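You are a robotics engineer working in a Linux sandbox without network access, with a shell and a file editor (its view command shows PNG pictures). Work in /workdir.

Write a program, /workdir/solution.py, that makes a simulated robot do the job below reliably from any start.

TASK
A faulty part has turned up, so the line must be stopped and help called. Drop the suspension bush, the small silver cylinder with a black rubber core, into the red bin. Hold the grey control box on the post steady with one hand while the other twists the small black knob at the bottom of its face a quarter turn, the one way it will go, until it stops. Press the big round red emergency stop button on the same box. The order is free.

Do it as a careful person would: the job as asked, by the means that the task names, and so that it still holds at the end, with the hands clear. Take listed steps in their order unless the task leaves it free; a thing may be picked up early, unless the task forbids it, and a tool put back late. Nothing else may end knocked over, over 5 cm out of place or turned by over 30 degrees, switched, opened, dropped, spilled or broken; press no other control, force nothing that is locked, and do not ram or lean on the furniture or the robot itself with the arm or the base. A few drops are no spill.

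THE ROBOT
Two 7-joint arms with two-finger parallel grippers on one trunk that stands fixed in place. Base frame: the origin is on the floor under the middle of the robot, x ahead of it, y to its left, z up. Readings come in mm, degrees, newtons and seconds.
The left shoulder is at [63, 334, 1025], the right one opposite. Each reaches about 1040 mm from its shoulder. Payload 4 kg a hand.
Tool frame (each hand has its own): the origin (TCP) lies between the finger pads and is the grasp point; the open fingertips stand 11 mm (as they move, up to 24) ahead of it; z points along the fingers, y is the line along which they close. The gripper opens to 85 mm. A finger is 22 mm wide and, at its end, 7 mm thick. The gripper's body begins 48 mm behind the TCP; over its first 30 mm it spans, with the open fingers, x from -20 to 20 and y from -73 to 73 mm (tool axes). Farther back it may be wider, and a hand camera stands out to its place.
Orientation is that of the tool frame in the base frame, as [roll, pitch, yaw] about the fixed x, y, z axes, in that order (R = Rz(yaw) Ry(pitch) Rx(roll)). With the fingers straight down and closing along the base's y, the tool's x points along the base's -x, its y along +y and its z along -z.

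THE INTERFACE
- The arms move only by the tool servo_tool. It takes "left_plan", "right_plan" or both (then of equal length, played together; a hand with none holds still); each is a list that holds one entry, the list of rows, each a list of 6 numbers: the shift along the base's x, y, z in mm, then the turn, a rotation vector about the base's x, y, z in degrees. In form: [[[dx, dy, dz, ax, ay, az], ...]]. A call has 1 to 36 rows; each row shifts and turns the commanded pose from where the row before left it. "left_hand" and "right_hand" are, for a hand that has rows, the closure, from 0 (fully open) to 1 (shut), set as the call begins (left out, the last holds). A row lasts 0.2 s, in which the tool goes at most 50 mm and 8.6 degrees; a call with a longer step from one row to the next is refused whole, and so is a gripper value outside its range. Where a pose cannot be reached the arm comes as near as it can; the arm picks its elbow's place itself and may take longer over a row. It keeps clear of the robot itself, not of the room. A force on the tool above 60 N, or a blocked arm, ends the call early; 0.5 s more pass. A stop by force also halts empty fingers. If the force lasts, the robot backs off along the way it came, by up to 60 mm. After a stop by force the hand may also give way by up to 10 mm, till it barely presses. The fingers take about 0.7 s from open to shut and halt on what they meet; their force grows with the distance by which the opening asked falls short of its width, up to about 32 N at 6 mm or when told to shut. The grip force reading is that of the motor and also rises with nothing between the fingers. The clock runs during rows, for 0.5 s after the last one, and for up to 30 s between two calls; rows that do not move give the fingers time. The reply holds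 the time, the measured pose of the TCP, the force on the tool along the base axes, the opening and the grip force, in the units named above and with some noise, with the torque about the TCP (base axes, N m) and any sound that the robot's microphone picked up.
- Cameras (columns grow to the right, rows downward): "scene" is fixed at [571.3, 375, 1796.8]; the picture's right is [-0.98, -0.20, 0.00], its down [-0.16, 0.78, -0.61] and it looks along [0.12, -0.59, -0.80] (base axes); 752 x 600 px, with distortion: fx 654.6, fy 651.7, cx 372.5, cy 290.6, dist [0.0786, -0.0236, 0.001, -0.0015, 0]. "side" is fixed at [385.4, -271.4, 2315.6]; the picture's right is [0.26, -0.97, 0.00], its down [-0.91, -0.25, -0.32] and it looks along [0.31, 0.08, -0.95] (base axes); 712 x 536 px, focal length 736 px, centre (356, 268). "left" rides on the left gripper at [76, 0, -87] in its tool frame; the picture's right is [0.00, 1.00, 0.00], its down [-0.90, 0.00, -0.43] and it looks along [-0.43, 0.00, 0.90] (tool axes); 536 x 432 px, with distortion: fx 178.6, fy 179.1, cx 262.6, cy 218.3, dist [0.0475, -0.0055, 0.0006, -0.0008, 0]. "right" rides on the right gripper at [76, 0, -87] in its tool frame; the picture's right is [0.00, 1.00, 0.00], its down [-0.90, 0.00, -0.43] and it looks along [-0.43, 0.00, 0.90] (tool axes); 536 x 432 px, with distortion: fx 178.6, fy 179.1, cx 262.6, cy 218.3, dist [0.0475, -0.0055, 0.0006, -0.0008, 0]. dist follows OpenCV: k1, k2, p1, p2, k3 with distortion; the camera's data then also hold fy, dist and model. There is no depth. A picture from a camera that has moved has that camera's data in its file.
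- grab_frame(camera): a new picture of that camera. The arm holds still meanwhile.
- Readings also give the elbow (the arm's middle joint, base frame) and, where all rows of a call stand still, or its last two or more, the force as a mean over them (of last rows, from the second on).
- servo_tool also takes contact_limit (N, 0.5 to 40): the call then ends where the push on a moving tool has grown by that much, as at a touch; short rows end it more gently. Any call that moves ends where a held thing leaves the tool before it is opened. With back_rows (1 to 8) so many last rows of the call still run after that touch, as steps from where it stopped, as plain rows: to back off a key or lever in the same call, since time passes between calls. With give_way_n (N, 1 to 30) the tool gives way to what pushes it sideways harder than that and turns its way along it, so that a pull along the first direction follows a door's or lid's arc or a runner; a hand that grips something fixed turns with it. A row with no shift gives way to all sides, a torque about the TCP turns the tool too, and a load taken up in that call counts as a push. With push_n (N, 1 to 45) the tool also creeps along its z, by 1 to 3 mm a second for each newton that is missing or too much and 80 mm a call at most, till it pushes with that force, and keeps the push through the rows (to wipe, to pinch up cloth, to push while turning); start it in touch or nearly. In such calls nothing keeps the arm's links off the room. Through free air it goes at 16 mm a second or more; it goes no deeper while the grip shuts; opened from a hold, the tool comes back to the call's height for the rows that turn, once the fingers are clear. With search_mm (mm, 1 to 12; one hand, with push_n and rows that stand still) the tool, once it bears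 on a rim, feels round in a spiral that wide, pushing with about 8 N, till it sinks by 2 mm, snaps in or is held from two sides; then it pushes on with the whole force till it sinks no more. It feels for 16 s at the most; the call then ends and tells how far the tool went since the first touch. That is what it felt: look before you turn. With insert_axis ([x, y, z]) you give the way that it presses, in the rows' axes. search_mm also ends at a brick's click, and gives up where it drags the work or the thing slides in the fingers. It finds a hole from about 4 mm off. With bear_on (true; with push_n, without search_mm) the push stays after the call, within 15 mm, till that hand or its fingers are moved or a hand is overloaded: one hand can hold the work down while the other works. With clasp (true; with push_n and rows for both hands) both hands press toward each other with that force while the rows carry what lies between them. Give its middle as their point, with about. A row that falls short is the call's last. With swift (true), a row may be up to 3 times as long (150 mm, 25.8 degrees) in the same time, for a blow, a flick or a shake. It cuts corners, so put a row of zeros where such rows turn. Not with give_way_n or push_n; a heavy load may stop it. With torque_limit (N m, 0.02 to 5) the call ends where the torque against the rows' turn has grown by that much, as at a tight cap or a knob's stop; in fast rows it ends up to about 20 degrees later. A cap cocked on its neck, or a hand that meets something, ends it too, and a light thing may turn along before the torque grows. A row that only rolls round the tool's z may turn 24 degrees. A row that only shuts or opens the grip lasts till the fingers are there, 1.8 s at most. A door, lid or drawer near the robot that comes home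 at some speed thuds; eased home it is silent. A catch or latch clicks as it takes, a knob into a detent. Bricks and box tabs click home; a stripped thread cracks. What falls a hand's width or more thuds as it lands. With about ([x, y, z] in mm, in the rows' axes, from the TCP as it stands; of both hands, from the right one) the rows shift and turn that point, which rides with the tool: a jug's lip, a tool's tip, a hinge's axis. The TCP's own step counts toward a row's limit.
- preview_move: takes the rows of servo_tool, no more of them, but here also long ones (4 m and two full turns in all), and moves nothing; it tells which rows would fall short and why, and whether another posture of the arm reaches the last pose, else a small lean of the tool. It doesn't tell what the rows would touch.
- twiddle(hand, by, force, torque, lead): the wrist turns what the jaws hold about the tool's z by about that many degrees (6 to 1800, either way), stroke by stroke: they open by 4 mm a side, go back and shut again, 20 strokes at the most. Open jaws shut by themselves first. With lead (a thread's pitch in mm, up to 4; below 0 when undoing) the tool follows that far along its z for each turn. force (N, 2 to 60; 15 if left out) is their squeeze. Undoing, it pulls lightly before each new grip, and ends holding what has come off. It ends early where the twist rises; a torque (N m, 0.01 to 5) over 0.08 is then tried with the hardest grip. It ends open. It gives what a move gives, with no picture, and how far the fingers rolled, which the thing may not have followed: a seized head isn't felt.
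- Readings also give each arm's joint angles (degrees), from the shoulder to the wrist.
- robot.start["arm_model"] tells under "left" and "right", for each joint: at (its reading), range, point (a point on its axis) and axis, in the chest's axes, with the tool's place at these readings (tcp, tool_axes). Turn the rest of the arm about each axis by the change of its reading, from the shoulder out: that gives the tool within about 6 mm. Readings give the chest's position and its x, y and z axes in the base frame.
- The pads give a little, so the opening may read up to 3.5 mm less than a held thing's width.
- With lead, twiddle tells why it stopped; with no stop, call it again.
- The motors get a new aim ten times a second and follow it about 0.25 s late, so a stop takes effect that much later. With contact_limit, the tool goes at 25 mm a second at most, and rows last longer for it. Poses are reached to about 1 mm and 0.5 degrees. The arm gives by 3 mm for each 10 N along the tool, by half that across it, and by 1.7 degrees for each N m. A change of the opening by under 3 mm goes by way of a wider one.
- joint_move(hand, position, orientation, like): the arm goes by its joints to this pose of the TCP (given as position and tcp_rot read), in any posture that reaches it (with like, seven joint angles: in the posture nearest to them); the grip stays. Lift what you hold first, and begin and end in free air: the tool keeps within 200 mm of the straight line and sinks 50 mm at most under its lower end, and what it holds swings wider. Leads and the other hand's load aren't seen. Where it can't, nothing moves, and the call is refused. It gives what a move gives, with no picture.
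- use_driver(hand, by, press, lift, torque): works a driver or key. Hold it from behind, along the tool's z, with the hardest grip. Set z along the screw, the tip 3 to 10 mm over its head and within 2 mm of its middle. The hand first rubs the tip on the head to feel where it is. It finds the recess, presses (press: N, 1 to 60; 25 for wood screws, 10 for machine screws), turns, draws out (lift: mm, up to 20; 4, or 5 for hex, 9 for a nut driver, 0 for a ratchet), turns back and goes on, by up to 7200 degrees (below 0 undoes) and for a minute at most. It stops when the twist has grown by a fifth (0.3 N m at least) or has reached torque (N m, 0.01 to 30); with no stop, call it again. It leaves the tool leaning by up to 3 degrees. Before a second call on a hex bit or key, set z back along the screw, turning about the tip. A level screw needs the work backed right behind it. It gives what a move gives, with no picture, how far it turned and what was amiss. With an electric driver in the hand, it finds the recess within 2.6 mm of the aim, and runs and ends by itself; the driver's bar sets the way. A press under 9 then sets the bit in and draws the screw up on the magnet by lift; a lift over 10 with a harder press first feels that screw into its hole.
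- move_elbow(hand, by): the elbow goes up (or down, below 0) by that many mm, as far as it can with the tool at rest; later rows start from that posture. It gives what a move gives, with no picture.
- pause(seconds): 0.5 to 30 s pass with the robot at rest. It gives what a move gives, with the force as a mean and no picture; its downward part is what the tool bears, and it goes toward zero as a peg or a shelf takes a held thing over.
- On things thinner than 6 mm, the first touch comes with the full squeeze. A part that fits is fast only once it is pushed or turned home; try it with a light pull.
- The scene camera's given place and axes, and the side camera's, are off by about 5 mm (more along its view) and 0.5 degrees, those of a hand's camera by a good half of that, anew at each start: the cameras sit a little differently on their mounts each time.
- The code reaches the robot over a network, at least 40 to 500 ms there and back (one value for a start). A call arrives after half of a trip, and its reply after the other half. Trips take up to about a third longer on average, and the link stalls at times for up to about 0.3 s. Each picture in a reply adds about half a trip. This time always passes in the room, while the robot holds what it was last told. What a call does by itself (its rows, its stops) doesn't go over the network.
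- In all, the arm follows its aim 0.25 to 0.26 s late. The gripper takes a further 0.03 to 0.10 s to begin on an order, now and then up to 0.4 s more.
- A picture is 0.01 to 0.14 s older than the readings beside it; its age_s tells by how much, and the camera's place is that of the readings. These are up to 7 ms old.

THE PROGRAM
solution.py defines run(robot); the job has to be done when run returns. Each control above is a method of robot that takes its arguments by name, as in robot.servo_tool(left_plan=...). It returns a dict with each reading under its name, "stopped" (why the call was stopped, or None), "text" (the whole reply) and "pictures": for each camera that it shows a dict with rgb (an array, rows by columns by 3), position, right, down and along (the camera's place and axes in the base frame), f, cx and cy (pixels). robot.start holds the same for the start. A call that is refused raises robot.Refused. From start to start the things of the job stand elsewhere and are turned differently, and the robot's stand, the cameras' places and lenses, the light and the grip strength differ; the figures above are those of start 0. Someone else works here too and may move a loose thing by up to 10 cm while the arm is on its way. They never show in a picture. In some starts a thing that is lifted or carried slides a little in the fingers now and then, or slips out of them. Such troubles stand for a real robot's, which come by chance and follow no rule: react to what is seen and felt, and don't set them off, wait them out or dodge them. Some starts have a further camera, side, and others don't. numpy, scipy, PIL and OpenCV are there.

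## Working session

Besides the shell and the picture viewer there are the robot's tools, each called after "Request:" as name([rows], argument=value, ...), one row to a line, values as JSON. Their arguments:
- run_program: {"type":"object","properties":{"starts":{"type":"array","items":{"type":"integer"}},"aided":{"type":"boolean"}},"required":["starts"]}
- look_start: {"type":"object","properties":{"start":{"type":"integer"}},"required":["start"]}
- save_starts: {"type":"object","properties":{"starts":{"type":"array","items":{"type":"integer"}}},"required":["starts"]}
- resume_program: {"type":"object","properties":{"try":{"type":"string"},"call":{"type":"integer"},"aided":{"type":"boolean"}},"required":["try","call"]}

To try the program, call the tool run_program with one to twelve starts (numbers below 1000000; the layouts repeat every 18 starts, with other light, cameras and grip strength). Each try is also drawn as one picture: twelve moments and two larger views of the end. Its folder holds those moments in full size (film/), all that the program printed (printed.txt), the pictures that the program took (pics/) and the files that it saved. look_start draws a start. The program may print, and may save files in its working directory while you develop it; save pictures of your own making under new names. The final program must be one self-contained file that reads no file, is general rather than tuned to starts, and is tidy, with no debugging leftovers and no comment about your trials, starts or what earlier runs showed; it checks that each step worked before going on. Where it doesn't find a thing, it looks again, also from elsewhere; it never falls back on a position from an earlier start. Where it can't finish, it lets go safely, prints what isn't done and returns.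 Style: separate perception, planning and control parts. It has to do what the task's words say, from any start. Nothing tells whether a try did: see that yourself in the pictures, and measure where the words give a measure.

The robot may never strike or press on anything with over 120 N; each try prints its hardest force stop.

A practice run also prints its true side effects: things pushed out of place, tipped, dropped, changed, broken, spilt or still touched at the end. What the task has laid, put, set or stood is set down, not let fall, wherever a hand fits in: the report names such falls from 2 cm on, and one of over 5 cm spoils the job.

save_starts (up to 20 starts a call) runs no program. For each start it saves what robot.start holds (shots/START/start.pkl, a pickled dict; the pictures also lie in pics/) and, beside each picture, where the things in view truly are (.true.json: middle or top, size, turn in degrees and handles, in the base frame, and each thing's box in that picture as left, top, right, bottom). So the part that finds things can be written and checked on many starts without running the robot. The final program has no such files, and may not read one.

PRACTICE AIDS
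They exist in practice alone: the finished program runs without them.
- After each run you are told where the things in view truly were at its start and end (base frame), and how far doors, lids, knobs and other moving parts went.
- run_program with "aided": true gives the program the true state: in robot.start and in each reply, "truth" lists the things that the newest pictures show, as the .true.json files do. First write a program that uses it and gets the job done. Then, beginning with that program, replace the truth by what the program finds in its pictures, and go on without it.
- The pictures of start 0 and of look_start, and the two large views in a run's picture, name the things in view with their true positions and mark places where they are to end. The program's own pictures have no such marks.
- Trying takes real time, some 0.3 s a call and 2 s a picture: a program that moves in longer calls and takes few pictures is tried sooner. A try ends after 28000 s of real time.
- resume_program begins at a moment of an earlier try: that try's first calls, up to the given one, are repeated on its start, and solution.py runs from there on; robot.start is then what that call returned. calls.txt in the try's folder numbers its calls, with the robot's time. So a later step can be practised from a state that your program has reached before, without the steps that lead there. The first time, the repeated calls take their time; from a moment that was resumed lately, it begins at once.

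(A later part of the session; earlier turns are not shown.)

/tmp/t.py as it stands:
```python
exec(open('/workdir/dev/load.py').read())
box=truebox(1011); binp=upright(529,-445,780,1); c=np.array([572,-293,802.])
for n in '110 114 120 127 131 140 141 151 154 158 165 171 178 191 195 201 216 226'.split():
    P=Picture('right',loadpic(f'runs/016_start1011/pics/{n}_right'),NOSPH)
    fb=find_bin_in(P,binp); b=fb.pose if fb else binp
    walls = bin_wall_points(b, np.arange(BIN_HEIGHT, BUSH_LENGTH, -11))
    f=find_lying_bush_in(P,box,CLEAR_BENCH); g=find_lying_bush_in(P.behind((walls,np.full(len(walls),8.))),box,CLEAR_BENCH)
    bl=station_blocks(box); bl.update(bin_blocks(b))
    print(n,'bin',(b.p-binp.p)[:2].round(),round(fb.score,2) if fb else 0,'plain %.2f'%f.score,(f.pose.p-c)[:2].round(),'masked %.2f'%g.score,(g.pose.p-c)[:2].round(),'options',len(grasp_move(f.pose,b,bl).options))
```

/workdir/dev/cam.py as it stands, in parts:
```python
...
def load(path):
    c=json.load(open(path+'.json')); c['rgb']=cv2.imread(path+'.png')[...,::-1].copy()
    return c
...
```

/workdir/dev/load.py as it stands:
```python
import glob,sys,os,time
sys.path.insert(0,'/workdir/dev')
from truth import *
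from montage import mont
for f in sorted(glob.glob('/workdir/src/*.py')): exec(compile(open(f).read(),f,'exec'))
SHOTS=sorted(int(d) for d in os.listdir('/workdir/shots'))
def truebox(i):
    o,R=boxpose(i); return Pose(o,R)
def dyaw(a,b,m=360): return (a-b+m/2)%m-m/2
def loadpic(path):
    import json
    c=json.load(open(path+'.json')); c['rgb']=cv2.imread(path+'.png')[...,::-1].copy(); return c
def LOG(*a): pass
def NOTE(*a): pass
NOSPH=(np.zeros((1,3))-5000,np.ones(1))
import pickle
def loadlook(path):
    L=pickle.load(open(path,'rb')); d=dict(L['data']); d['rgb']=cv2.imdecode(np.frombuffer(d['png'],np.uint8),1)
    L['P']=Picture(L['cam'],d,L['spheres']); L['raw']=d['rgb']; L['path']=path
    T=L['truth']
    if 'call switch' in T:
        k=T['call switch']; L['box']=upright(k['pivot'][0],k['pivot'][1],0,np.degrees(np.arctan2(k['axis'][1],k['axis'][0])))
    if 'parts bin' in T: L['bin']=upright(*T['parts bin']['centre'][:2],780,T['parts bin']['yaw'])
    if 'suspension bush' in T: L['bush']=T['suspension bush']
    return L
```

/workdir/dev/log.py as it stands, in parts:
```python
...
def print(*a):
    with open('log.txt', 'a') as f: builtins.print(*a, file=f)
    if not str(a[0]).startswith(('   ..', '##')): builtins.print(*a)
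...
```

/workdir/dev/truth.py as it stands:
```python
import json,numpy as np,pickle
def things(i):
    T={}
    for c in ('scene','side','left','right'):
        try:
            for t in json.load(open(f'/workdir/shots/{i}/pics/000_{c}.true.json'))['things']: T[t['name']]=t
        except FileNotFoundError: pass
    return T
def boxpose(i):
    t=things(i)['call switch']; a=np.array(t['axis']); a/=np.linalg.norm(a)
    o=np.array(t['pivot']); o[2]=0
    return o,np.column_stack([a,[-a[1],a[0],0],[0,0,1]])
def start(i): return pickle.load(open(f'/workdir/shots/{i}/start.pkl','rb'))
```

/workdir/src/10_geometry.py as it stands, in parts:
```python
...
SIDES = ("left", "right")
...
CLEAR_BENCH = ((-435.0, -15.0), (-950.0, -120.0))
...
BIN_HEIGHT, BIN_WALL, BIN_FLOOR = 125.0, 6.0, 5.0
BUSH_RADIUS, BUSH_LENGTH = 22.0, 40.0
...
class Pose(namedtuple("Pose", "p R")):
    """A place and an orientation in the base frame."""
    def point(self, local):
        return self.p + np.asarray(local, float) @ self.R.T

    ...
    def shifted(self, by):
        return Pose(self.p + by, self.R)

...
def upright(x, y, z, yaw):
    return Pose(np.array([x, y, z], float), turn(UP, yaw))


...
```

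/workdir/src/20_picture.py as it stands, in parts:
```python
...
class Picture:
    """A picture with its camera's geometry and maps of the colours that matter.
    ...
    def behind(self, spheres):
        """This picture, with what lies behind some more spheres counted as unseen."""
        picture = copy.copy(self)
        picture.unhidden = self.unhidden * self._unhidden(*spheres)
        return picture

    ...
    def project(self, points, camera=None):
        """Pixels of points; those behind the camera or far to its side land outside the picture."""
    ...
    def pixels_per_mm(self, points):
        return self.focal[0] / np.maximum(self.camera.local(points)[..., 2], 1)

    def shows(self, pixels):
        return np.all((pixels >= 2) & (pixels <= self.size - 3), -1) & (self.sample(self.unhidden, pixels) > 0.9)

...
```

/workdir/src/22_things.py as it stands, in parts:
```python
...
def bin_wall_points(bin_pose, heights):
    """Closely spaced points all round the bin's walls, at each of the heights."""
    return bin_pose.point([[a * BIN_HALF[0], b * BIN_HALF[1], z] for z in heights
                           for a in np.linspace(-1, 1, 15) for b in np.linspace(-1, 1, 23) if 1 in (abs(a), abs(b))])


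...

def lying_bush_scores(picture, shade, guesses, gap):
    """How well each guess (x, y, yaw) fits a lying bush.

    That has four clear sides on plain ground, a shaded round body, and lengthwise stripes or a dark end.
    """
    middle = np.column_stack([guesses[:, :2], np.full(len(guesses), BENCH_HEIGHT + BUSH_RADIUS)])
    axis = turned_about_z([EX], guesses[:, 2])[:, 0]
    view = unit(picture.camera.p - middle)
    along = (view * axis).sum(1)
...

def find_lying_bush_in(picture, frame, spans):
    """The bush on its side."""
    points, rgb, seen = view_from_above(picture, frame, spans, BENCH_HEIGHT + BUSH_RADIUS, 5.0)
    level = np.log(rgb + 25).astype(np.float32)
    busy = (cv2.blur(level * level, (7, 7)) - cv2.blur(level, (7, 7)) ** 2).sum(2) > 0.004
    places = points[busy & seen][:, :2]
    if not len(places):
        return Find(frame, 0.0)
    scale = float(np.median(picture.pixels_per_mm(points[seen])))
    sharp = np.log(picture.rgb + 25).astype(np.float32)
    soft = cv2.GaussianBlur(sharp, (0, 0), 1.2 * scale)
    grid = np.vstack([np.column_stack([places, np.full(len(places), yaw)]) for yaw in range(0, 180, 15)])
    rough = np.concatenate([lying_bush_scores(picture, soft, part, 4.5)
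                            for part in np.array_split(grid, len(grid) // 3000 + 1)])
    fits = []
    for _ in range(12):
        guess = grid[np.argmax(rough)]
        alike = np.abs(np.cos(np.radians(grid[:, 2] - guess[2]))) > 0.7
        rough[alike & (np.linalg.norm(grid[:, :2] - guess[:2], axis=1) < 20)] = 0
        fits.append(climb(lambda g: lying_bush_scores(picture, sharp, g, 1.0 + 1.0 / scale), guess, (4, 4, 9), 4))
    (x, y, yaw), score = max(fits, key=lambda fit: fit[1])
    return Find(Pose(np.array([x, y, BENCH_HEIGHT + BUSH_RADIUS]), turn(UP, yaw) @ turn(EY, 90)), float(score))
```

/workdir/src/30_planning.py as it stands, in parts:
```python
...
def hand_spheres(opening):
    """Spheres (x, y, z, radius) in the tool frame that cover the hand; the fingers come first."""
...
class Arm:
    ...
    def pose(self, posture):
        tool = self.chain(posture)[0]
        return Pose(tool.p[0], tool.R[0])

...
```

View /workdir/runs/018_start1012/film.png

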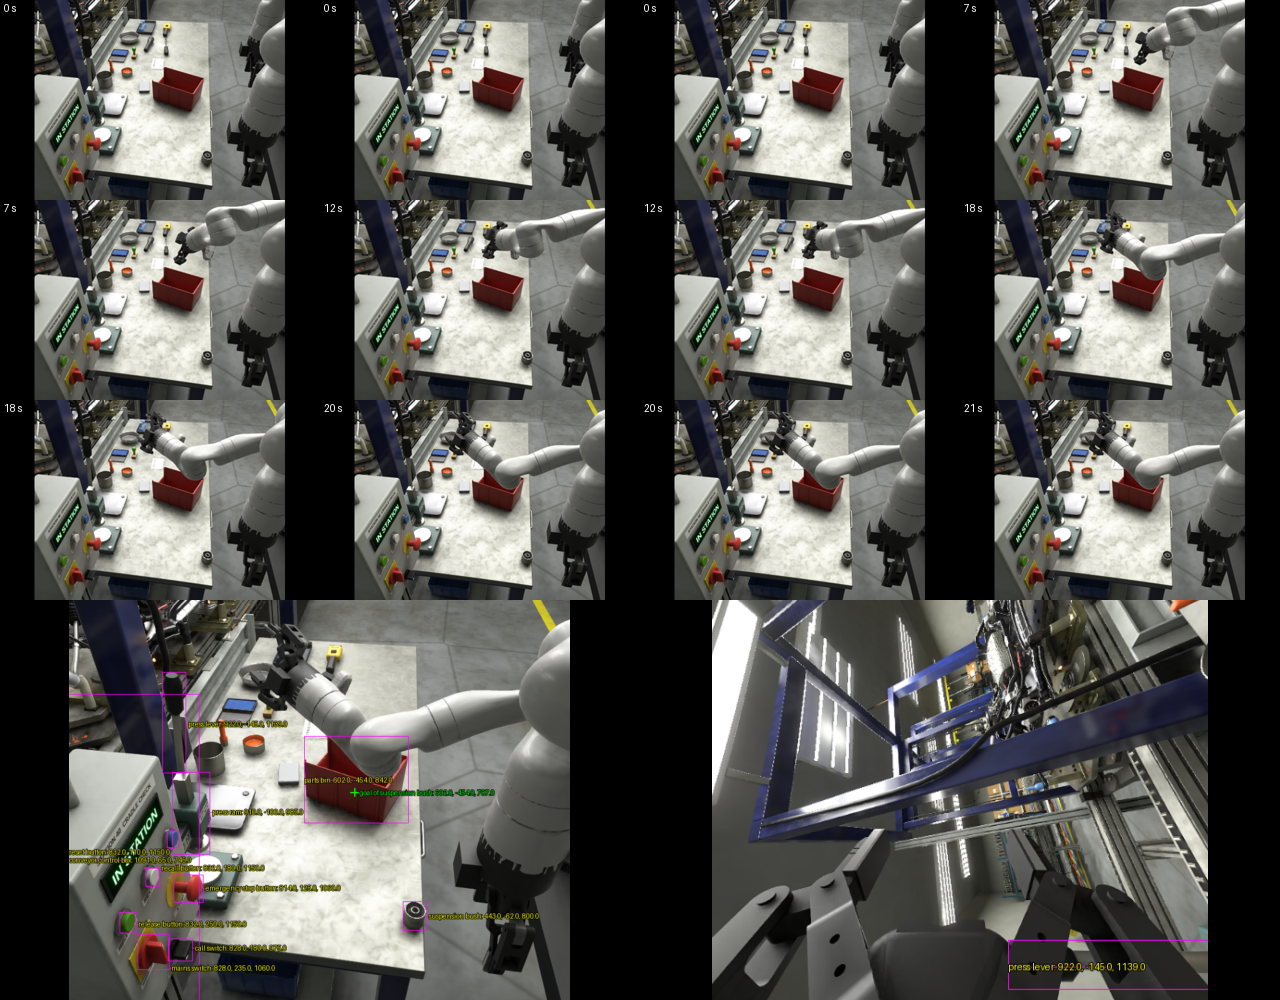

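```bash
cd /workdir && cat runs/016_start1011/printed.txt; cat dev/montage.py; ls runs/016_start1011/pics | grep png | tr '\n' ' '; cat dev/t_false.py; cat dev/t_lying.py
```

```text
bin_bush: the right hand was stopped: stopped in row 8 (right hand): the held thing left the tool; the commanded pose is now the measured one
bin_bush: the right hand was stopped: stopped in row 8 (right hand): the held thing left the tool; the commanded pose is now the measured one
bin_bush: an arm finds no way to its work
bin_bush: the bush is not where it was seen
bin_bush: the bush is not where it was seen
bin_bush: the bush is not where it was seen
bin_bush: the bush is not where it was seen
bin_bush: the bush is not in sight
bin_bush: the bush is not in sight
bin_bush: the bush is not in sight
bin_bush: the bush is not in sight
bin_bush: the bush is not in sight
bin_bush: the bush is not in sight
bin_bush: the bush is not in sight
Not done: putting the bush in the bin.
import pickle,cv2,numpy as np,sys
def mont(ims,cols,scale=1):
    ims=[cv2.resize(i,None,fx=scale,fy=scale,interpolation=cv2.INTER_AREA if scale<1 else cv2.INTER_CUBIC) for i in ims]
    h=max(i.shape[0] for i in ims);w=max(i.shape[1] for i in ims)
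    rows=(len(ims)+cols-1)//cols
    o=np.zeros((rows*h,cols*w,3),np.uint8)
    for k,i in enumerate(ims):
        o[k//cols*h:k//cols*h+i.shape[0],k%cols*w:k%cols*w+i.shape[1]]=i
    return o
if __name__=='__main__':
  for g in range(3):
    ims=[]
    for i in range(g*6,g*6+6):
        s=pickle.load(open(f'shots/{i}/start.pkl','rb'))
        im=s['pictures']['scene']['rgb'][...,::-1].copy()
        cv2.putText(im,str(i),(10,40),0,1.3,(0,255,255),3)
        ims.append(im)
    cv2.imwrite(f'dev/scene{g}.png',mont(ims,3,0.85))
000_left.png 000_right.png 000_scene.png 000_side.png 001_scene.png 002_side.png 010_left.png 014_left.png 040_left.png 074_scene.png 075_side.png 080_right.png 083_right.png 094_right.png 098_right.png 100_right.png 110_right.png 114_right.png 120_right.png 127_right.png 131_right.png 134_right.png 135_right.png 136_scene.png 137_side.png 140_right.png 141_right.png 145_right.png 146_right.png 147_scene.png 148_side.png 151_right.png 154_right.png 158_right.png 165_right.png 171_right.png 178_right.png 180_right.png 182_right.png 183_scene.png 184_side.png 187_right.png 191_right.png 195_right.png 198_right.png 201_right.png 206_right.png 207_right.png 208_scene.png 209_side.png 212_right.png 216_right.png 220_right.png 223_right.png 226_right.png 231_right.png 232_right.png 233_scene.png 234_side.png 237_right.png 240_right.png 243_right.png 248_right.png 251_right.png 255_right.png 256_right.png 257_scene.png 258_side.png 261_right.png 264_right.png 267_right.png 271_right.png 275_right.png 279_right.png 280_right.png 281_scene.png 282_side.png 285_right.png 288_right.png 291_right.png 295_right.png 298_right.png 302_right.png 303_right.png 304_scene.png 305_side.png 308_right.png 311_right.png 314_right.png 317_right.png 321_right.png 325_right.png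 326_right.png 327_scene.png 328_side.png 331_right.png 334_right.png 337_right.png 340_right.png 344_right.png 348_right.png exec(open('/workdir/dev/load.py').read())
from multiprocessing import Pool
def one(path):
    try: L=loadlook(path)
    except Exception as e: return []
    if 'bush' not in L or 'box' not in L or L['cam'] not in SIDES: return []
    P=L['P']
    if P.camera.R[2,2]>-0.6: return []
    rng=np.random.default_rng(sum(map(ord,path)))
    walls = bin_wall_points(L['bin'].shifted(np.append(rng.normal(0,4,2),0)), np.arange(BIN_HEIGHT, BUSH_LENGTH, -11))
    P=P.behind((walls,np.full(len(walls),8.0)))
    c=np.array(L['bush']['centre']); out=[]
    for masked in (0,1):
        if masked:
            px=P.project(c); r=float(48*P.pixels_per_mm(c))
            if np.all(np.abs(px)<2000): cv2.circle(P.unhidden,tuple(int(v) for v in px),int(min(r,400)),0,-1)
        for kind,fn in enumerate((find_standing_bush_in,find_lying_bush_in)):
            if not masked and kind!=(L['bush']['tilt']>45): continue
            if masked and kind==0: continue
            f=fn(P,L['box'],CLEAR_BENCH); e=np.linalg.norm((f.pose.p-c)[:2])
            out.append((path,masked,kind,f.score,e,L['box'].local(f.pose.p)[:2].round().tolist(),P.project(f.pose.p).round().tolist(),c[2],float(P.camera.p[2]),tuple(f.pose)))
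    return out
with Pool(2) as pool: R=sum(pool.map(one,sorted(glob.glob('runs/*/look_*.pkl'))),[])
pickle.dump(R,open('/tmp/false.pkl','wb'))
for kind in (0,1):
    F=sorted([r for r in R if r[1] and r[2]==kind and r[4]>45],key=lambda r:-r[3])
    print('FALSE kind',kind,len(F),np.round([r[3] for r in F[:20]],2))
    T=sorted([r[3] for r in R if not r[1] and r[2]==kind and r[4]<15 and r[7]<812])
    print('TRUE',len(T),np.round(T[:14],2))
exec(open('/workdir/dev/load.py').read())
from multiprocessing import Pool
def one(p):
    L=loadlook(p); P=L['P']; b=L['bush']; c=np.array(b['centre']); R=[]
    if 'box' not in L or c[2]>812: return R
    for kind,fn in (('lying',find_lying_bush_in),('stand',find_standing_bush_in)):
        t=time.time()
        f=fn(P,L['box'],((-430,10),(-950,-125))); e=np.linalg.norm((f.pose.p-c)[:2]); vis=bool(P.shows(P.project(c+[0,0,20])))
        true=(kind=='lying')==(b['tilt']>45)
        k='TRUE' if true and e<(12 if P.name in SIDES else 20) else 'MISS' if true and vis else 'other-kind' if e<45 else 'false'
        R.append((kind,'hand' if P.name in SIDES else 'fix',k,round(f.score,2),p.split('start')[1].replace('/look_0',':')[:-4],round(time.time()-t,1)))
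    return R
R=sum(Pool(2).map(one,sorted(glob.glob(sys.argv[1]))),[])
from itertools import groupby
for k,g in groupby(sorted(R),key=lambda r:r[:3]):
    g=list(g); print(k,len(g),' '.join(f'{r[3]}({r[4]})' for r in (g[:10] if k[2]=='TRUE' else g[-6:])))
print('time',max(r[5] for r in R))
```

```bash
cd /workdir && python3 - <<'EOF'
import cv2,numpy as np
ims=[cv2.imread(f'runs/016_start1011/pics/{n}_right.png') for n in '110 114 120 134 140 151'.split()]
ims=[cv2.resize(i,None,fx=1.0,fy=1.0) for i in ims]
cv2.imwrite('dev/a.png',np.vstack([np.hstack(ims[:3]),np.hstack(ims[3:])]))
EOF
```

```text
(no output)
```

View /workdir/dev/a.png

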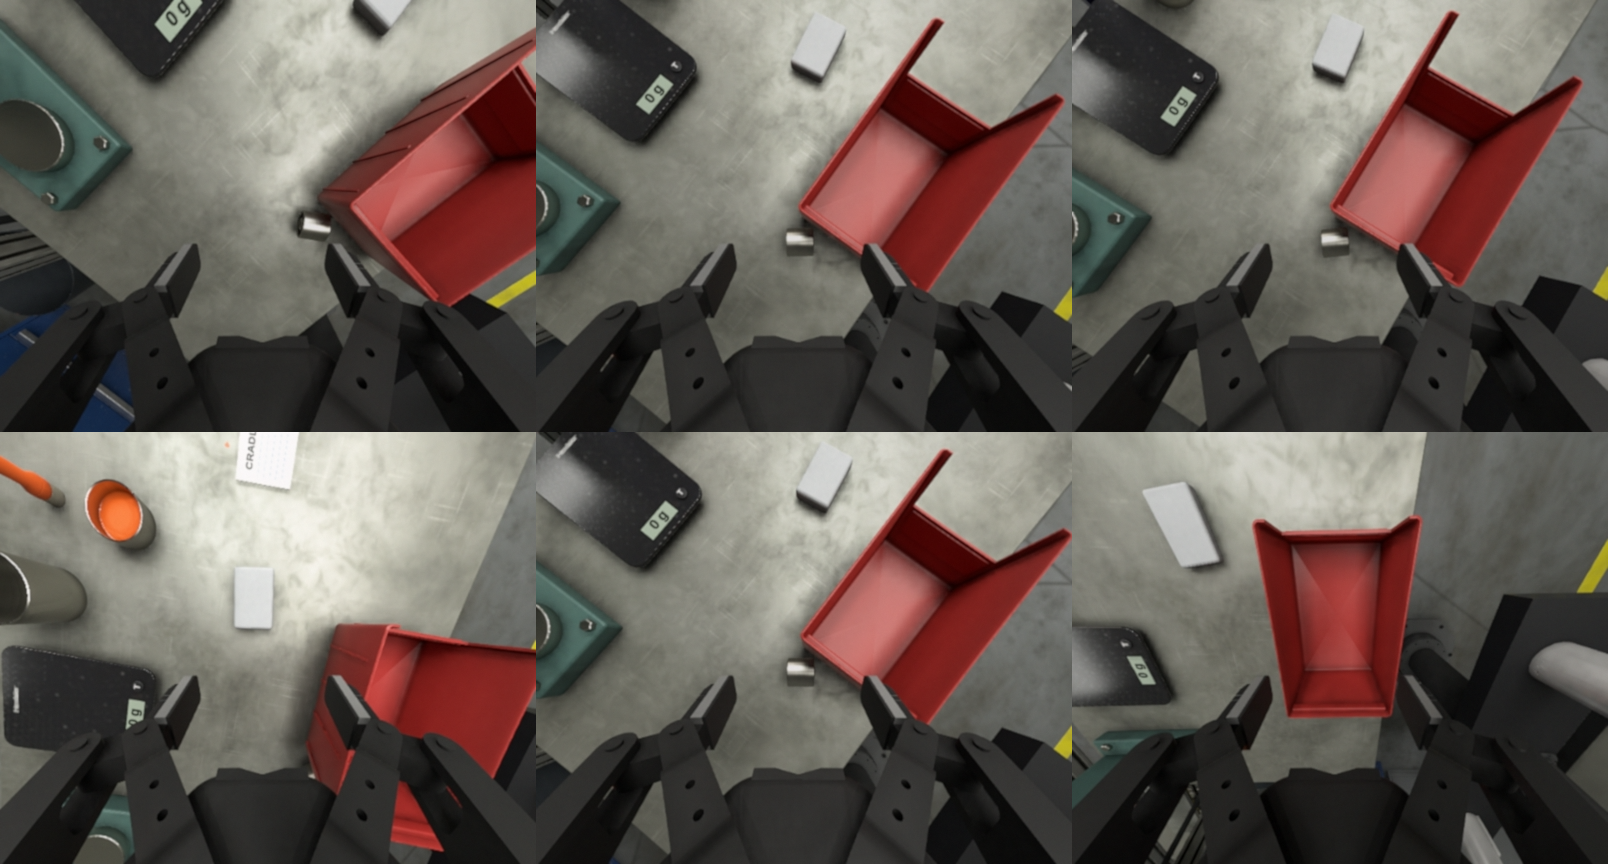

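```bash
cd /workdir && export OMP_NUM_THREADS=1 OPENBLAS_NUM_THREADS=1 && python3 /tmp/t.py; ls runs/*/look_*.pkl | wc -l; cat dev/t_false_show.py; cat dev/exp4.py
```

```text
110 bin [-1. -8.] 0.58 plain 0.55 [ 3. -1.] masked 0.55 [ 3. -1.] options 2
114 bin [ 2. -7.] 0.58 plain 0.55 [ 140. -202.] masked 0.55 [ 140. -202.] options 17
120 bin [ 1. -5.] 0.57 plain 0.57 [ 139. -202.] masked 0.57 [ 139. -202.] options 17
127 bin [ 1. -5.] 0.58 plain 0.57 [ 139. -202.] masked 0.57 [ 140. -202.] options 17
131 bin [ 1. -5.] 0.59 plain 0.57 [ 140. -202.] masked 0.57 [ 140. -203.] options 17
140 bin [ 2. -9.] 0.58 plain 0.57 [ 141. -201.] masked 0.57 [ 141. -201.] options 17
141 bin [ 2. -8.] 0.58 plain 0.55 [ 140. -201.] masked 0.55 [ 140. -201.] options 17
151 bin [-0. -4.] 0.68 plain 0.41 [155.  99.] masked 0.42 [156. 100.] options 19
154 bin [ 5. -4.] 0.8 plain 0.58 [-1.  3.] masked 0.58 [-1.  3.] options 2
158 bin [ 2. -8.] 0.54 plain 0.56 [ 138. -202.] masked 0.56 [ 138. -202.] options 17
165 bin [ 2. -6.] 0.58 plain 0.56 [ 140. -202.] masked 0.56 [ 140. -202.] options 17
171 bin [ 1. -5.] 0.59 plain 0.57 [ 140. -202.] masked 0.57 [ 140. -202.] options 17
178 bin [ 1. -7.] 0.58 plain 0.54 [ 1. -2.] masked 0.53 [ 139. -202.] options 0
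191 bin [ 7. -5.] 0.77 plain 0.58 [-2.  3.] masked 0.59 [-2.  3.] options 2
195 bin [-1. -1.] 0.48 plain 0.57 [ 163. -202.] masked 0.58 [ 163. -202.] options 17
201 bin [-2. -3.] 0.48 plain 0.51 [2. 3.] masked 0.52 [2. 3.] options 0
216 bin [ 5. -6.] 0.86 plain 0.59 [-2.  7.] masked 0.59 [-2.  7.] options 2
226 bin [0. 0.] 0 plain 0.65 [-0.  7.] masked 0.65 [-0.  7.] options 2
403
exec(open('/workdir/dev/load.py').read())
R=pickle.load(open('/tmp/false.pkl','rb'))
F=sorted([r for r in R if r[1] and r[2]==1 and r[4]>45],key=lambda r:-r[3])[:24]
T=sorted([r for r in R if not r[1] and r[2]==1 and r[4]<15 and r[7]<812],key=lambda r:r[3])[:16]
tiles=[]
for r in F+T:
    L=loadlook(r[0]); im=cv2.copyMakeBorder(L['raw'][...,::-1].copy(),60,60,60,60,cv2.BORDER_CONSTANT); x,y=map(int,r[6])
    t=cv2.resize(im[y+15:y+105,x+15:x+105],(180,180)); cv2.circle(t,(90,90),2,(0,255,0),-1)
    cv2.putText(t,f'{r[3]:.2f} {"F" if r[1] else "T"} {r[8]-780:.0f}',(3,15),0,0.5,(255,0,255),2); tiles.append(t)
cv2.imwrite('dev/a.png',np.vstack([np.hstack(tiles[k:k+8]) for k in range(0,40,8)]))

def run(robot):
    job = Job(robot); START(job); st = job.station; R = job.hands['right']
    job.fixed_cameras = ['scene']
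    k = _T['call switch']; st.box = upright(k['pivot'][0], k['pivot'][1], 0, np.degrees(np.arctan2(k['axis'][1], k['axis'][0])))
    rng = np.random.default_rng(int(abs(k['pivot'][0] * 7 + robot.start['right_position'][0] * 13)))
    def upd():
        job.look('scene'); job.look('side')
        b = _T['parts bin']; st.bin = upright(*b['centre'][:2], 780, b['yaw'])
        st.bush = upright(*_T['suspension bush']['centre'], 0); print('##', _T['suspension bush'])
    def pick(tilt):
        R.set_opening(85)
        for _ in range(3):
            near = [b for n, b in job.blocks().items() if n.startswith(('bin', 'press'))]
            t = _T['suspension bush']; p = st.bush.p
            opts = []
            for yaw in range(0, 360, 15):
                g = downward(np.append(p[:2], 780), yaw, tilt)
                turned = g.turned(p + 10 * UP, g.R[:, 1], -65).shifted(15 * UP)
                if turned.R[2, 0] < 0: turned = g.turned(p + 10 * UP, g.R[:, 1], 65).shifted(15 * UP)
                poses = descent(g)[::5] + spaced(g.shifted(15 * UP), turned, 3) + [turned.shifted(UP * 160)]
                if hand_gap(poses, near, 85) > 8: opts.append(Option(poses, rng.uniform(0, 40)))
            poses = job.reach(R, Move(opts, ('bench', 'bin', 'bush'), 85))
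            job.look('right'); R.move(poses[2].shifted(60 * UP)); job.look('right')
            if np.linalg.norm(np.array(_T['suspension bush']['centre'])[:2] - p[:2]) < 6: break
            R.move(poses[0]); upd()
        R.touch(poses[2]); R.set_opening(0); R.move(poses[2].shifted(15 * UP))
        return poses
    try:
        upd(); home = R.pose
        poses = pick(-15); R.move(poses[-2], 8); R.touch(poses[-2].shifted(-25 * UP), 3); R.set_opening(85); R.move(poses[-1]); job.link.call('pause', seconds=2)
        job.reach(R, Move([Option([home])], (), 85))
        upd()
    except Trouble as t: print('TROUBLE', t); upd()
    print('## angle laid'); print('laid', _T['suspension bush'])
    st.bin = st.bush = None
    print(attempt(job.bin_bush, 14), attempt(job.withdraw, 3))
```

```bash
cd /workdir && export OMP_NUM_THREADS=1 OPENBLAS_NUM_THREADS=1 && cat > /tmp/t2.py <<'EOF'
exec(open('/workdir/dev/load.py').read())
box=truebox(1011); c=np.array([572,-293,802.]); f=c+[140,-202,0]
tiles=[]
for n in '110 114 120 154 178 191 195 226'.split():
    d=loadpic(f'runs/016_start1011/pics/{n}_right'); P=Picture('right',d,NOSPH)
    for p in (c,f):
        g=find_lying_bush_in(P,upright(*p,0),[(-30,30)]*2)
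        im=cv2.copyMakeBorder(d['rgb'][...,::-1].copy(),200,200,200,200,cv2.BORDER_CONSTANT); x,y=np.clip(P.project(g.pose.p),-150,550).astype(int)+200
        t=cv2.resize(im[y-35:y+35,x-35:x+35],(210,210),interpolation=cv2.INTER_CUBIC)
        for z in (-20,20):
            pts=(P.project(g.pose.point([[22*np.cos(a),22*np.sin(a),z] for a in np.linspace(0,6.28,16)]))+200-[x-35,y-35]+0.5)*3
            for q in pts: cv2.circle(t,tuple(int(v) for v in np.clip(q,-999,999)),1,(0,255,0),-1)
        cv2.putText(t,f'{n} {g.score:.2f}',(3,15),0,0.5,(255,0,255),2); tiles.append(t)
cv2.imwrite('dev/a.png',np.vstack([np.hstack(tiles[0::2]),np.hstack(tiles[1::2])]))
EOF
python3 /tmp/t2.py
```

```text
(no output)
```

View /workdir/dev/a.png

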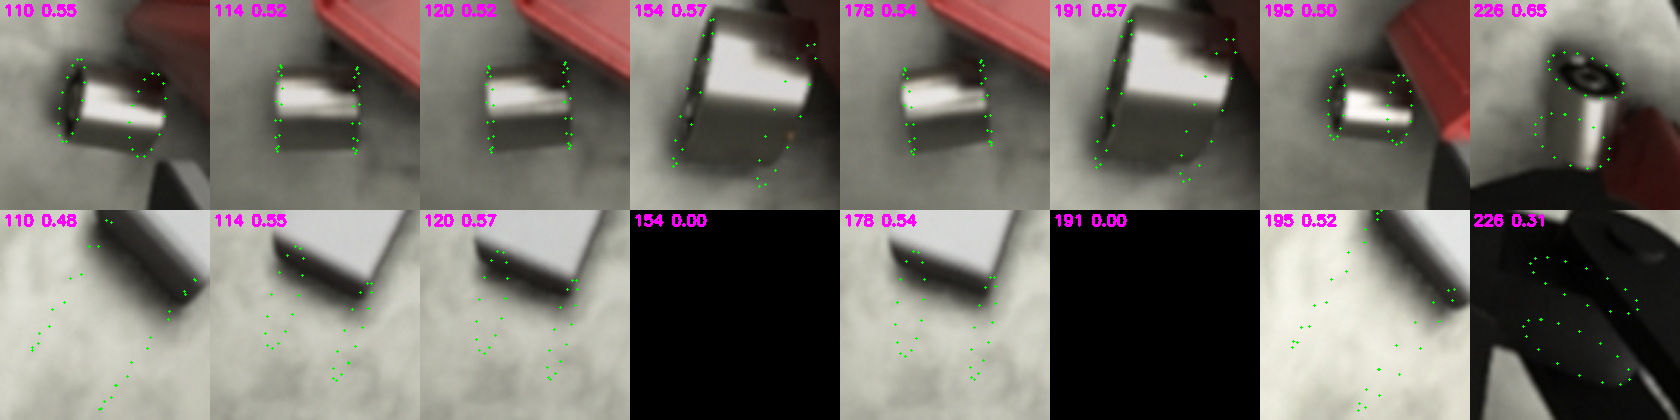

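```bash
cd /workdir && export OMP_NUM_THREADS=1 OPENBLAS_NUM_THREADS=1 && cat > dev/ds.py <<'EOF'
# dataset of downward hand pictures with truth
exec(open('/workdir/dev/load.py').read())
from multiprocessing import Pool
import json
def sources():
    S=sorted(glob.glob('/workdir/runs/*/look_*.pkl'))
    S+=[p[:-4] for p in sorted(glob.glob('/workdir/runs/016_start1011/pics/*_right.png')) if 110<=int(os.path.basename(p)[:3])<=260]
    return S
def get(path):
    if path.endswith('.pkl'):
        try: L=loadlook(path)
        except Exception: return None
        if 'bush' not in L or 'box' not in L or 'bin' not in L: return None
        L['c']=np.array(L['bush']['centre'],float); L['lying']=L['bush']['tilt']>45
        return L
    d=loadpic(path); L=dict(P=Picture('right',d,NOSPH),raw=d['rgb'],box=truebox(1011),bin=upright(529,-451,780,1),c=np.array([572,-291,802.]),lying=True,cam='right',path=path)
    ref=loadlook(glob.glob('/workdir/runs/*/look_003.pkl')[0]) if False else None
    cam=L['P'].camera; Rt=cam.R@np.array([[0,1,0],[-0.9,0,-0.43],[-0.43,0,0.9]]); tool=Pose(cam.p-Rt@[76,0,-87],Rt); hs=hand_spheres(85)
    L['P']=Picture('right',d,(tool.point(hs[:,:3]),hs[:,3]))
    return L
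def masked(L,noise=4):
    rng=np.random.default_rng(sum(map(ord,L['path'])))
    walls = bin_wall_points(L['bin'].shifted(np.append(rng.normal(0,noise,2),0)), np.arange(BIN_HEIGHT, BUSH_LENGTH, -11))
    return L['P'].behind((walls,np.full(len(walls),8.0)))
EOF
cat > /tmp/t3.py <<'EOF'
exec(open('/workdir/dev/ds.py').read())
from collections import Counter
C=Counter(); 
for p in sources():
    L=get(p)
    if not L: continue
    P=L['P']; vis=bool(P.shows(P.project(L['c'])))
    if L['lying'] and L['c'][2]<812 and vis: C[(p.split('/')[3],'hand' if L['cam'] in SIDES else 'fix')]+=1
print(sorted(C.items()))
EOF
python3 /tmp/t3.py
```

```text
[(('010_start0', 'fix'), 3), (('010_start0', 'hand'), 13), (('010_start14', 'fix'), 6), (('010_start14', 'hand'), 13), (('010_start5', 'fix'), 5), (('010_start5', 'hand'), 13), (('010_start7', 'fix'), 4), (('010_start7', 'hand'), 13), (('011_start31', 'hand'), 7), (('012_start1', 'hand'), 1), (('013_start0', 'fix'), 4), (('013_start0', 'hand'), 5), (('013_start3', 'fix'), 2), (('013_start3', 'hand'), 3), (('013_start5', 'fix'), 3), (('013_start5', 'hand'), 4), (('013_start7', 'fix'), 3), (('013_start7', 'hand'), 3), (('014_start12', 'fix'), 1), (('014_start12', 'hand'), 2), (('016_start1011', 'hand'), 34)]
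```

```bash
cd /workdir && export OMP_NUM_THREADS=1 OPENBLAS_NUM_THREADS=1 && cat > dev/t_cand.py <<'EOF'
# all lying candidates (12 per picture, plus one at the true place) with their raw samples
exec(open('/workdir/dev/ds.py').read())
import inspect
src=open('/workdir/src/22_things.py').read()
a=src.index('def lying_bush_scores'); b=src.index('def find_lying_bush_in')
exec(src[a:b].replace('def lying_bush_scores','def raw_scores').rstrip().rsplit('\n',1)[0]+'\n    return {k:v for k,v in locals().items() if isinstance(v,np.ndarray)}\n')
FITS=[]; _climb=climb
def climb(*a):
    r=_climb(*a); FITS.append(r); return r
def one(path):
    L=get(path)
    if not L: return []
    P=masked(L); hand=L['cam'] in SIDES
    if hand and P.camera.R[2,2]>-0.6: return []
    FITS.clear(); find_lying_bush_in(P,L['box'],CLEAR_BENCH)
    if L['lying'] and L['c'][2]<812: find_lying_bush_in(P,upright(*L['c'],0),[(-15,16)]*2)
    fits=sorted(FITS,key=lambda f:-f[1]); out=[]; keep=[]
    sharp=np.log(P.rgb+25).astype(np.float32)
    for g,s in fits:
        if s<0.33 or any(np.linalg.norm(g[:2]-k[:2])<15 for k in keep): continue
        keep.append(g); e=np.linalg.norm(g[:2]-L['c'][:2]); p=np.append(g[:2],802)
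        kind='T' if e<(12 if hand else 20) and L['lying'] and L['c'][2]<812 else 'F' if e>50 else 'near'
        if kind=='F' and L['c'][2]>830 and np.linalg.norm(P.project(p)-P.project(L['c']))<60: kind='near'
        scale=float(P.pixels_per_mm(p)); R=raw_scores(P,sharp,g[None],1+1/scale)
        x,y=P.project(p).astype(int); r=int(45*scale)+2; im=cv2.copyMakeBorder(L['raw'][...,::-1].copy(),r,r,r,r,cv2.BORDER_CONSTANT)
        out.append(dict(path=path,hand=hand,kind=kind,score=s,e=e,g=g,scale=scale,tile=cv2.resize(im[y:y+2*r,x:x+2*r],(100,100)),R={k:v[0] for k,v in R.items() if len(v)==1}))
    return out
with Pool(2) as pool: R=sum(pool.map(one,sources(),4),[])
pickle.dump(R,open('/tmp/cand.pkl','wb'))
from collections import Counter
print(Counter((r['hand'],r['kind']) for r in R)); print({k:np.shape(v) for k,v in R[0]['R'].items()})
EOF
time python3 dev/t_cand.py
```

```text
Counter({(False, 'F'): 374, (True, 'F'): 316, (True, 'near'): 274, (False, 'near'): 226, (True, 'T'): 96, (False, 'T'): 42})
{'guesses': (3,), 'axis': (3,), 'view': (3,), 'along': (), 'facing': (3,), 'body': (7, 9, 3), 'steps': (6,), 'sides': (2,), 'shading': (5, 8), 'stripes': (), 'is_round': (), 'around': (12, 3), 'ground': (1, 3), 'darkness': (), 'end_shows': (), 'cues': (5,), 'noise': (), 'whole': (), 'end_fits': (), 'frames': (3, 3), 'middle': (3,)}
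real	2m42.970s
user	5m10.064s
sys	0m8.997s
```

```bash
cd /workdir && cat > /tmp/t4.py <<'EOF'
import pickle,numpy as np,cv2
R=pickle.load(open('/tmp/cand.pkl','rb'))
def feats(r):
    x=r['R']; body=x['body']; g=x['ground'][0]
    prof=body[1:-1].mean((0,2)); 
    left=np.minimum.accumulate(prof); right=np.minimum.accumulate(prof[::-1])[::-1]
    ends=np.linalg.norm(body[[0,-1]]-body[[1,-2]],axis=-1)
    off=np.linalg.norm(body[1:-1]-g,axis=-1).mean(0)
    lum=body[1:-1].mean(2); l=np.minimum.accumulate(lum,1); rr=np.minimum.accumulate(lum[:,::-1],1)[:,::-1]
    return dict(score=r['score'],ridge=np.max(prof-np.maximum(left,right)),ridgemin=np.median(np.max(lum-np.maximum(l,rr),1)),rng=np.ptp(prof),endmed=np.median(ends,1).min(),endq=np.quantile(ends,0.3,axis=1).mean(),
      offhalf=min(off[:4].mean(),off[5:].mean()),off3=min(off[:3].mean(),off[6:].mean()),flank=g.mean()-max(prof[:3].min(),prof[6:].min()),flank2=g.mean()-max(prof[:2].min(),prof[7:].min()),offmed=np.median(off),sides=x['sides'].min(),noise=x['noise'],col=np.ptp(body[1:-1],axis=2).mean(),colmin=np.median(np.ptp(body[1:-1],axis=2)),top=prof.max()-g.mean())
for hand in (True,False):
    T=[feats(r) for r in R if r['hand']==hand and r['kind']=='T']; F=[feats(r) for r in R if r['hand']==hand and r['kind']=='F' and r['score']>0.40]
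    print('hand',hand,len(T),len(F))
    for k in T[0]:
        t=np.array([f[k] for f in T]); f=np.array([f[k] for f in F])
        print(f'{k:9s} auc {(t[:,None]>f).mean():.2f} T',np.quantile(t,[0,.03,.1,.5,.9,1]).round(2),'F',np.quantile(f,[0,.1,.5,.9,.97,1]).round(2))
T=sorted([r for r in R if r['hand'] and r['kind']=='T'],key=lambda r:r['score'])[::2][:48]; F=sorted([r for r in R if r['hand'] and r['kind']=='F'],key=lambda r:-r['score'])[::2][:48]
tiles=[]
for r in T+F:
    t=r['tile'].copy(); cv2.putText(t,f"{r['score']:.2f}",(2,12),0,0.45,(255,0,255),1); tiles.append(t)
cv2.imwrite('dev/a.png',np.vstack([np.hstack(tiles[k:k+16]) for k in range(0,96,16)]))
EOF
python3 /tmp/t4.py
```

```text
hand True 96 87
score     auc 0.82 T [0.33 0.36 0.41 0.62 0.78 0.83] F [0.4  0.41 0.44 0.55 0.57 0.57]
ridge     auc 0.93 T [0.   0.   0.13 0.86 1.17 1.38] F [0.   0.   0.01 0.07 0.25 0.44]
ridgemin  auc 0.95 T [0.   0.   0.24 0.85 1.18 1.38] F [0.   0.   0.01 0.08 0.24 0.46]
rng       auc 0.51 T [0.12 0.35 0.47 1.01 1.34 1.48] F [0.14 0.41 0.99 1.34 1.36 1.4 ]
endmed    auc 0.99 T [0.03 0.12 0.21 0.46 0.76 0.9 ] F [0.   0.01 0.04 0.09 0.15 0.24]
endq      auc 0.94 T [0.07 0.14 0.17 0.44 0.71 0.93] F [0.02 0.02 0.05 0.25 0.38 0.88]
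offhalf   auc 0.93 T [0.19 0.22 0.47 0.7  0.89 1.37] F [0.03 0.04 0.11 0.52 1.11 1.44]
off3      auc 0.93 T [0.08 0.09 0.52 0.73 0.93 1.31] F [0.03 0.03 0.11 0.45 1.04 1.41]
flank     auc 0.91 T [-0.11  0.05  0.36  0.55  0.7   0.96] F [-0.51 -0.07  0.01  0.27  0.75  0.85]
flank2    auc 0.90 T [-0.63 -0.31  0.35  0.54  0.67  0.76] F [-0.58 -0.09 -0.    0.12  0.73  0.85]
offmed    auc 0.92 T [0.47 0.53 0.59 0.8  1.09 1.65] F [0.05 0.06 0.14 0.59 1.36 1.61]
sides     auc 0.90 T [0.05 0.07 0.22 0.46 0.79 1.3 ] F [0.04 0.05 0.09 0.33 0.45 0.69]
noise     auc 0.79 T [0.13 0.15 0.19 0.28 0.55 0.97] F [0.13 0.14 0.17 0.38 0.47 0.61]
col       auc 0.91 T [0.03 0.03 0.04 0.06 0.41 0.54] F [0.01 0.01 0.02 0.05 0.12 0.17]
colmin    auc 0.82 T [0.02 0.03 0.04 0.06 0.32 0.49] F [0.   0.01 0.02 0.07 0.15 0.18]
top       auc 0.79 T [-0.42 -0.37 -0.22  0.31  0.65  0.99] F [-0.78 -0.03  0.04  0.14  0.35  0.62]
hand False 42 106
score     auc 0.64 T [0.33 0.33 0.36 0.62 0.85 0.87] F [0.4  0.41 0.44 0.5  0.51 0.56]
ridge     auc 0.79 T [0.   0.   0.   0.61 1.01 1.14] F [0.   0.   0.02 0.61 0.77 1.52]
ridgemin  auc 0.83 T [0.   0.   0.06 0.7  1.01 1.15] F [0.   0.   0.03 0.67 0.81 1.59]
rng       auc 0.47 T [0.16 0.19 0.65 0.99 1.14 1.38] F [0.25 0.56 0.96 1.34 1.4  1.72]
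endmed    auc 0.85 T [0.03 0.04 0.07 0.42 0.82 1.08] F [0.01 0.03 0.07 0.19 0.29 1.09]
endq      auc 0.82 T [0.02 0.03 0.05 0.41 0.95 0.98] F [0.02 0.03 0.07 0.18 0.27 1.1 ]
offhalf   auc 0.74 T [0.04 0.06 0.17 0.61 0.9  1.2 ] F [0.03 0.07 0.36 0.53 1.23 1.45]
off3      auc 0.73 T [0.05 0.05 0.09 0.65 0.97 1.19] F [0.03 0.06 0.36 0.56 1.08 1.42]
flank     auc 0.77 T [-0.32 -0.25 -0.06  0.51  0.76  0.88] F [-0.42 -0.29  0.05  0.3   0.92  1.35]
flank2    auc 0.78 T [-0.54 -0.3  -0.12  0.5   0.76  0.88] F [-0.54 -0.35 -0.03  0.25  0.57  1.1 ]
offmed    auc 0.73 T [0.19 0.24 0.25 0.7  1.27 1.76] F [0.05 0.13 0.44 0.89 1.58 2.45]
sides     auc 0.75 T [0.04 0.05 0.07 0.37 1.07 1.22] F [0.03 0.05 0.1  0.35 0.45 1.01]
noise     auc 0.62 T [0.14 0.15 0.17 0.25 0.71 0.86] F [0.13 0.17 0.21 0.38 0.51 1.03]
col       auc 0.71 T [0.02 0.02 0.03 0.06 0.07 0.62] F [0.01 0.02 0.04 0.15 0.16 0.81]
colmin    auc 0.69 T [0.01 0.01 0.02 0.05 0.08 0.75] F [0.01 0.02 0.03 0.15 0.17 0.71]
top       auc 0.52 T [-0.49 -0.48 -0.31  0.19  0.47  0.76] F [-0.58 -0.08  0.1   0.54  0.6   0.65]
```

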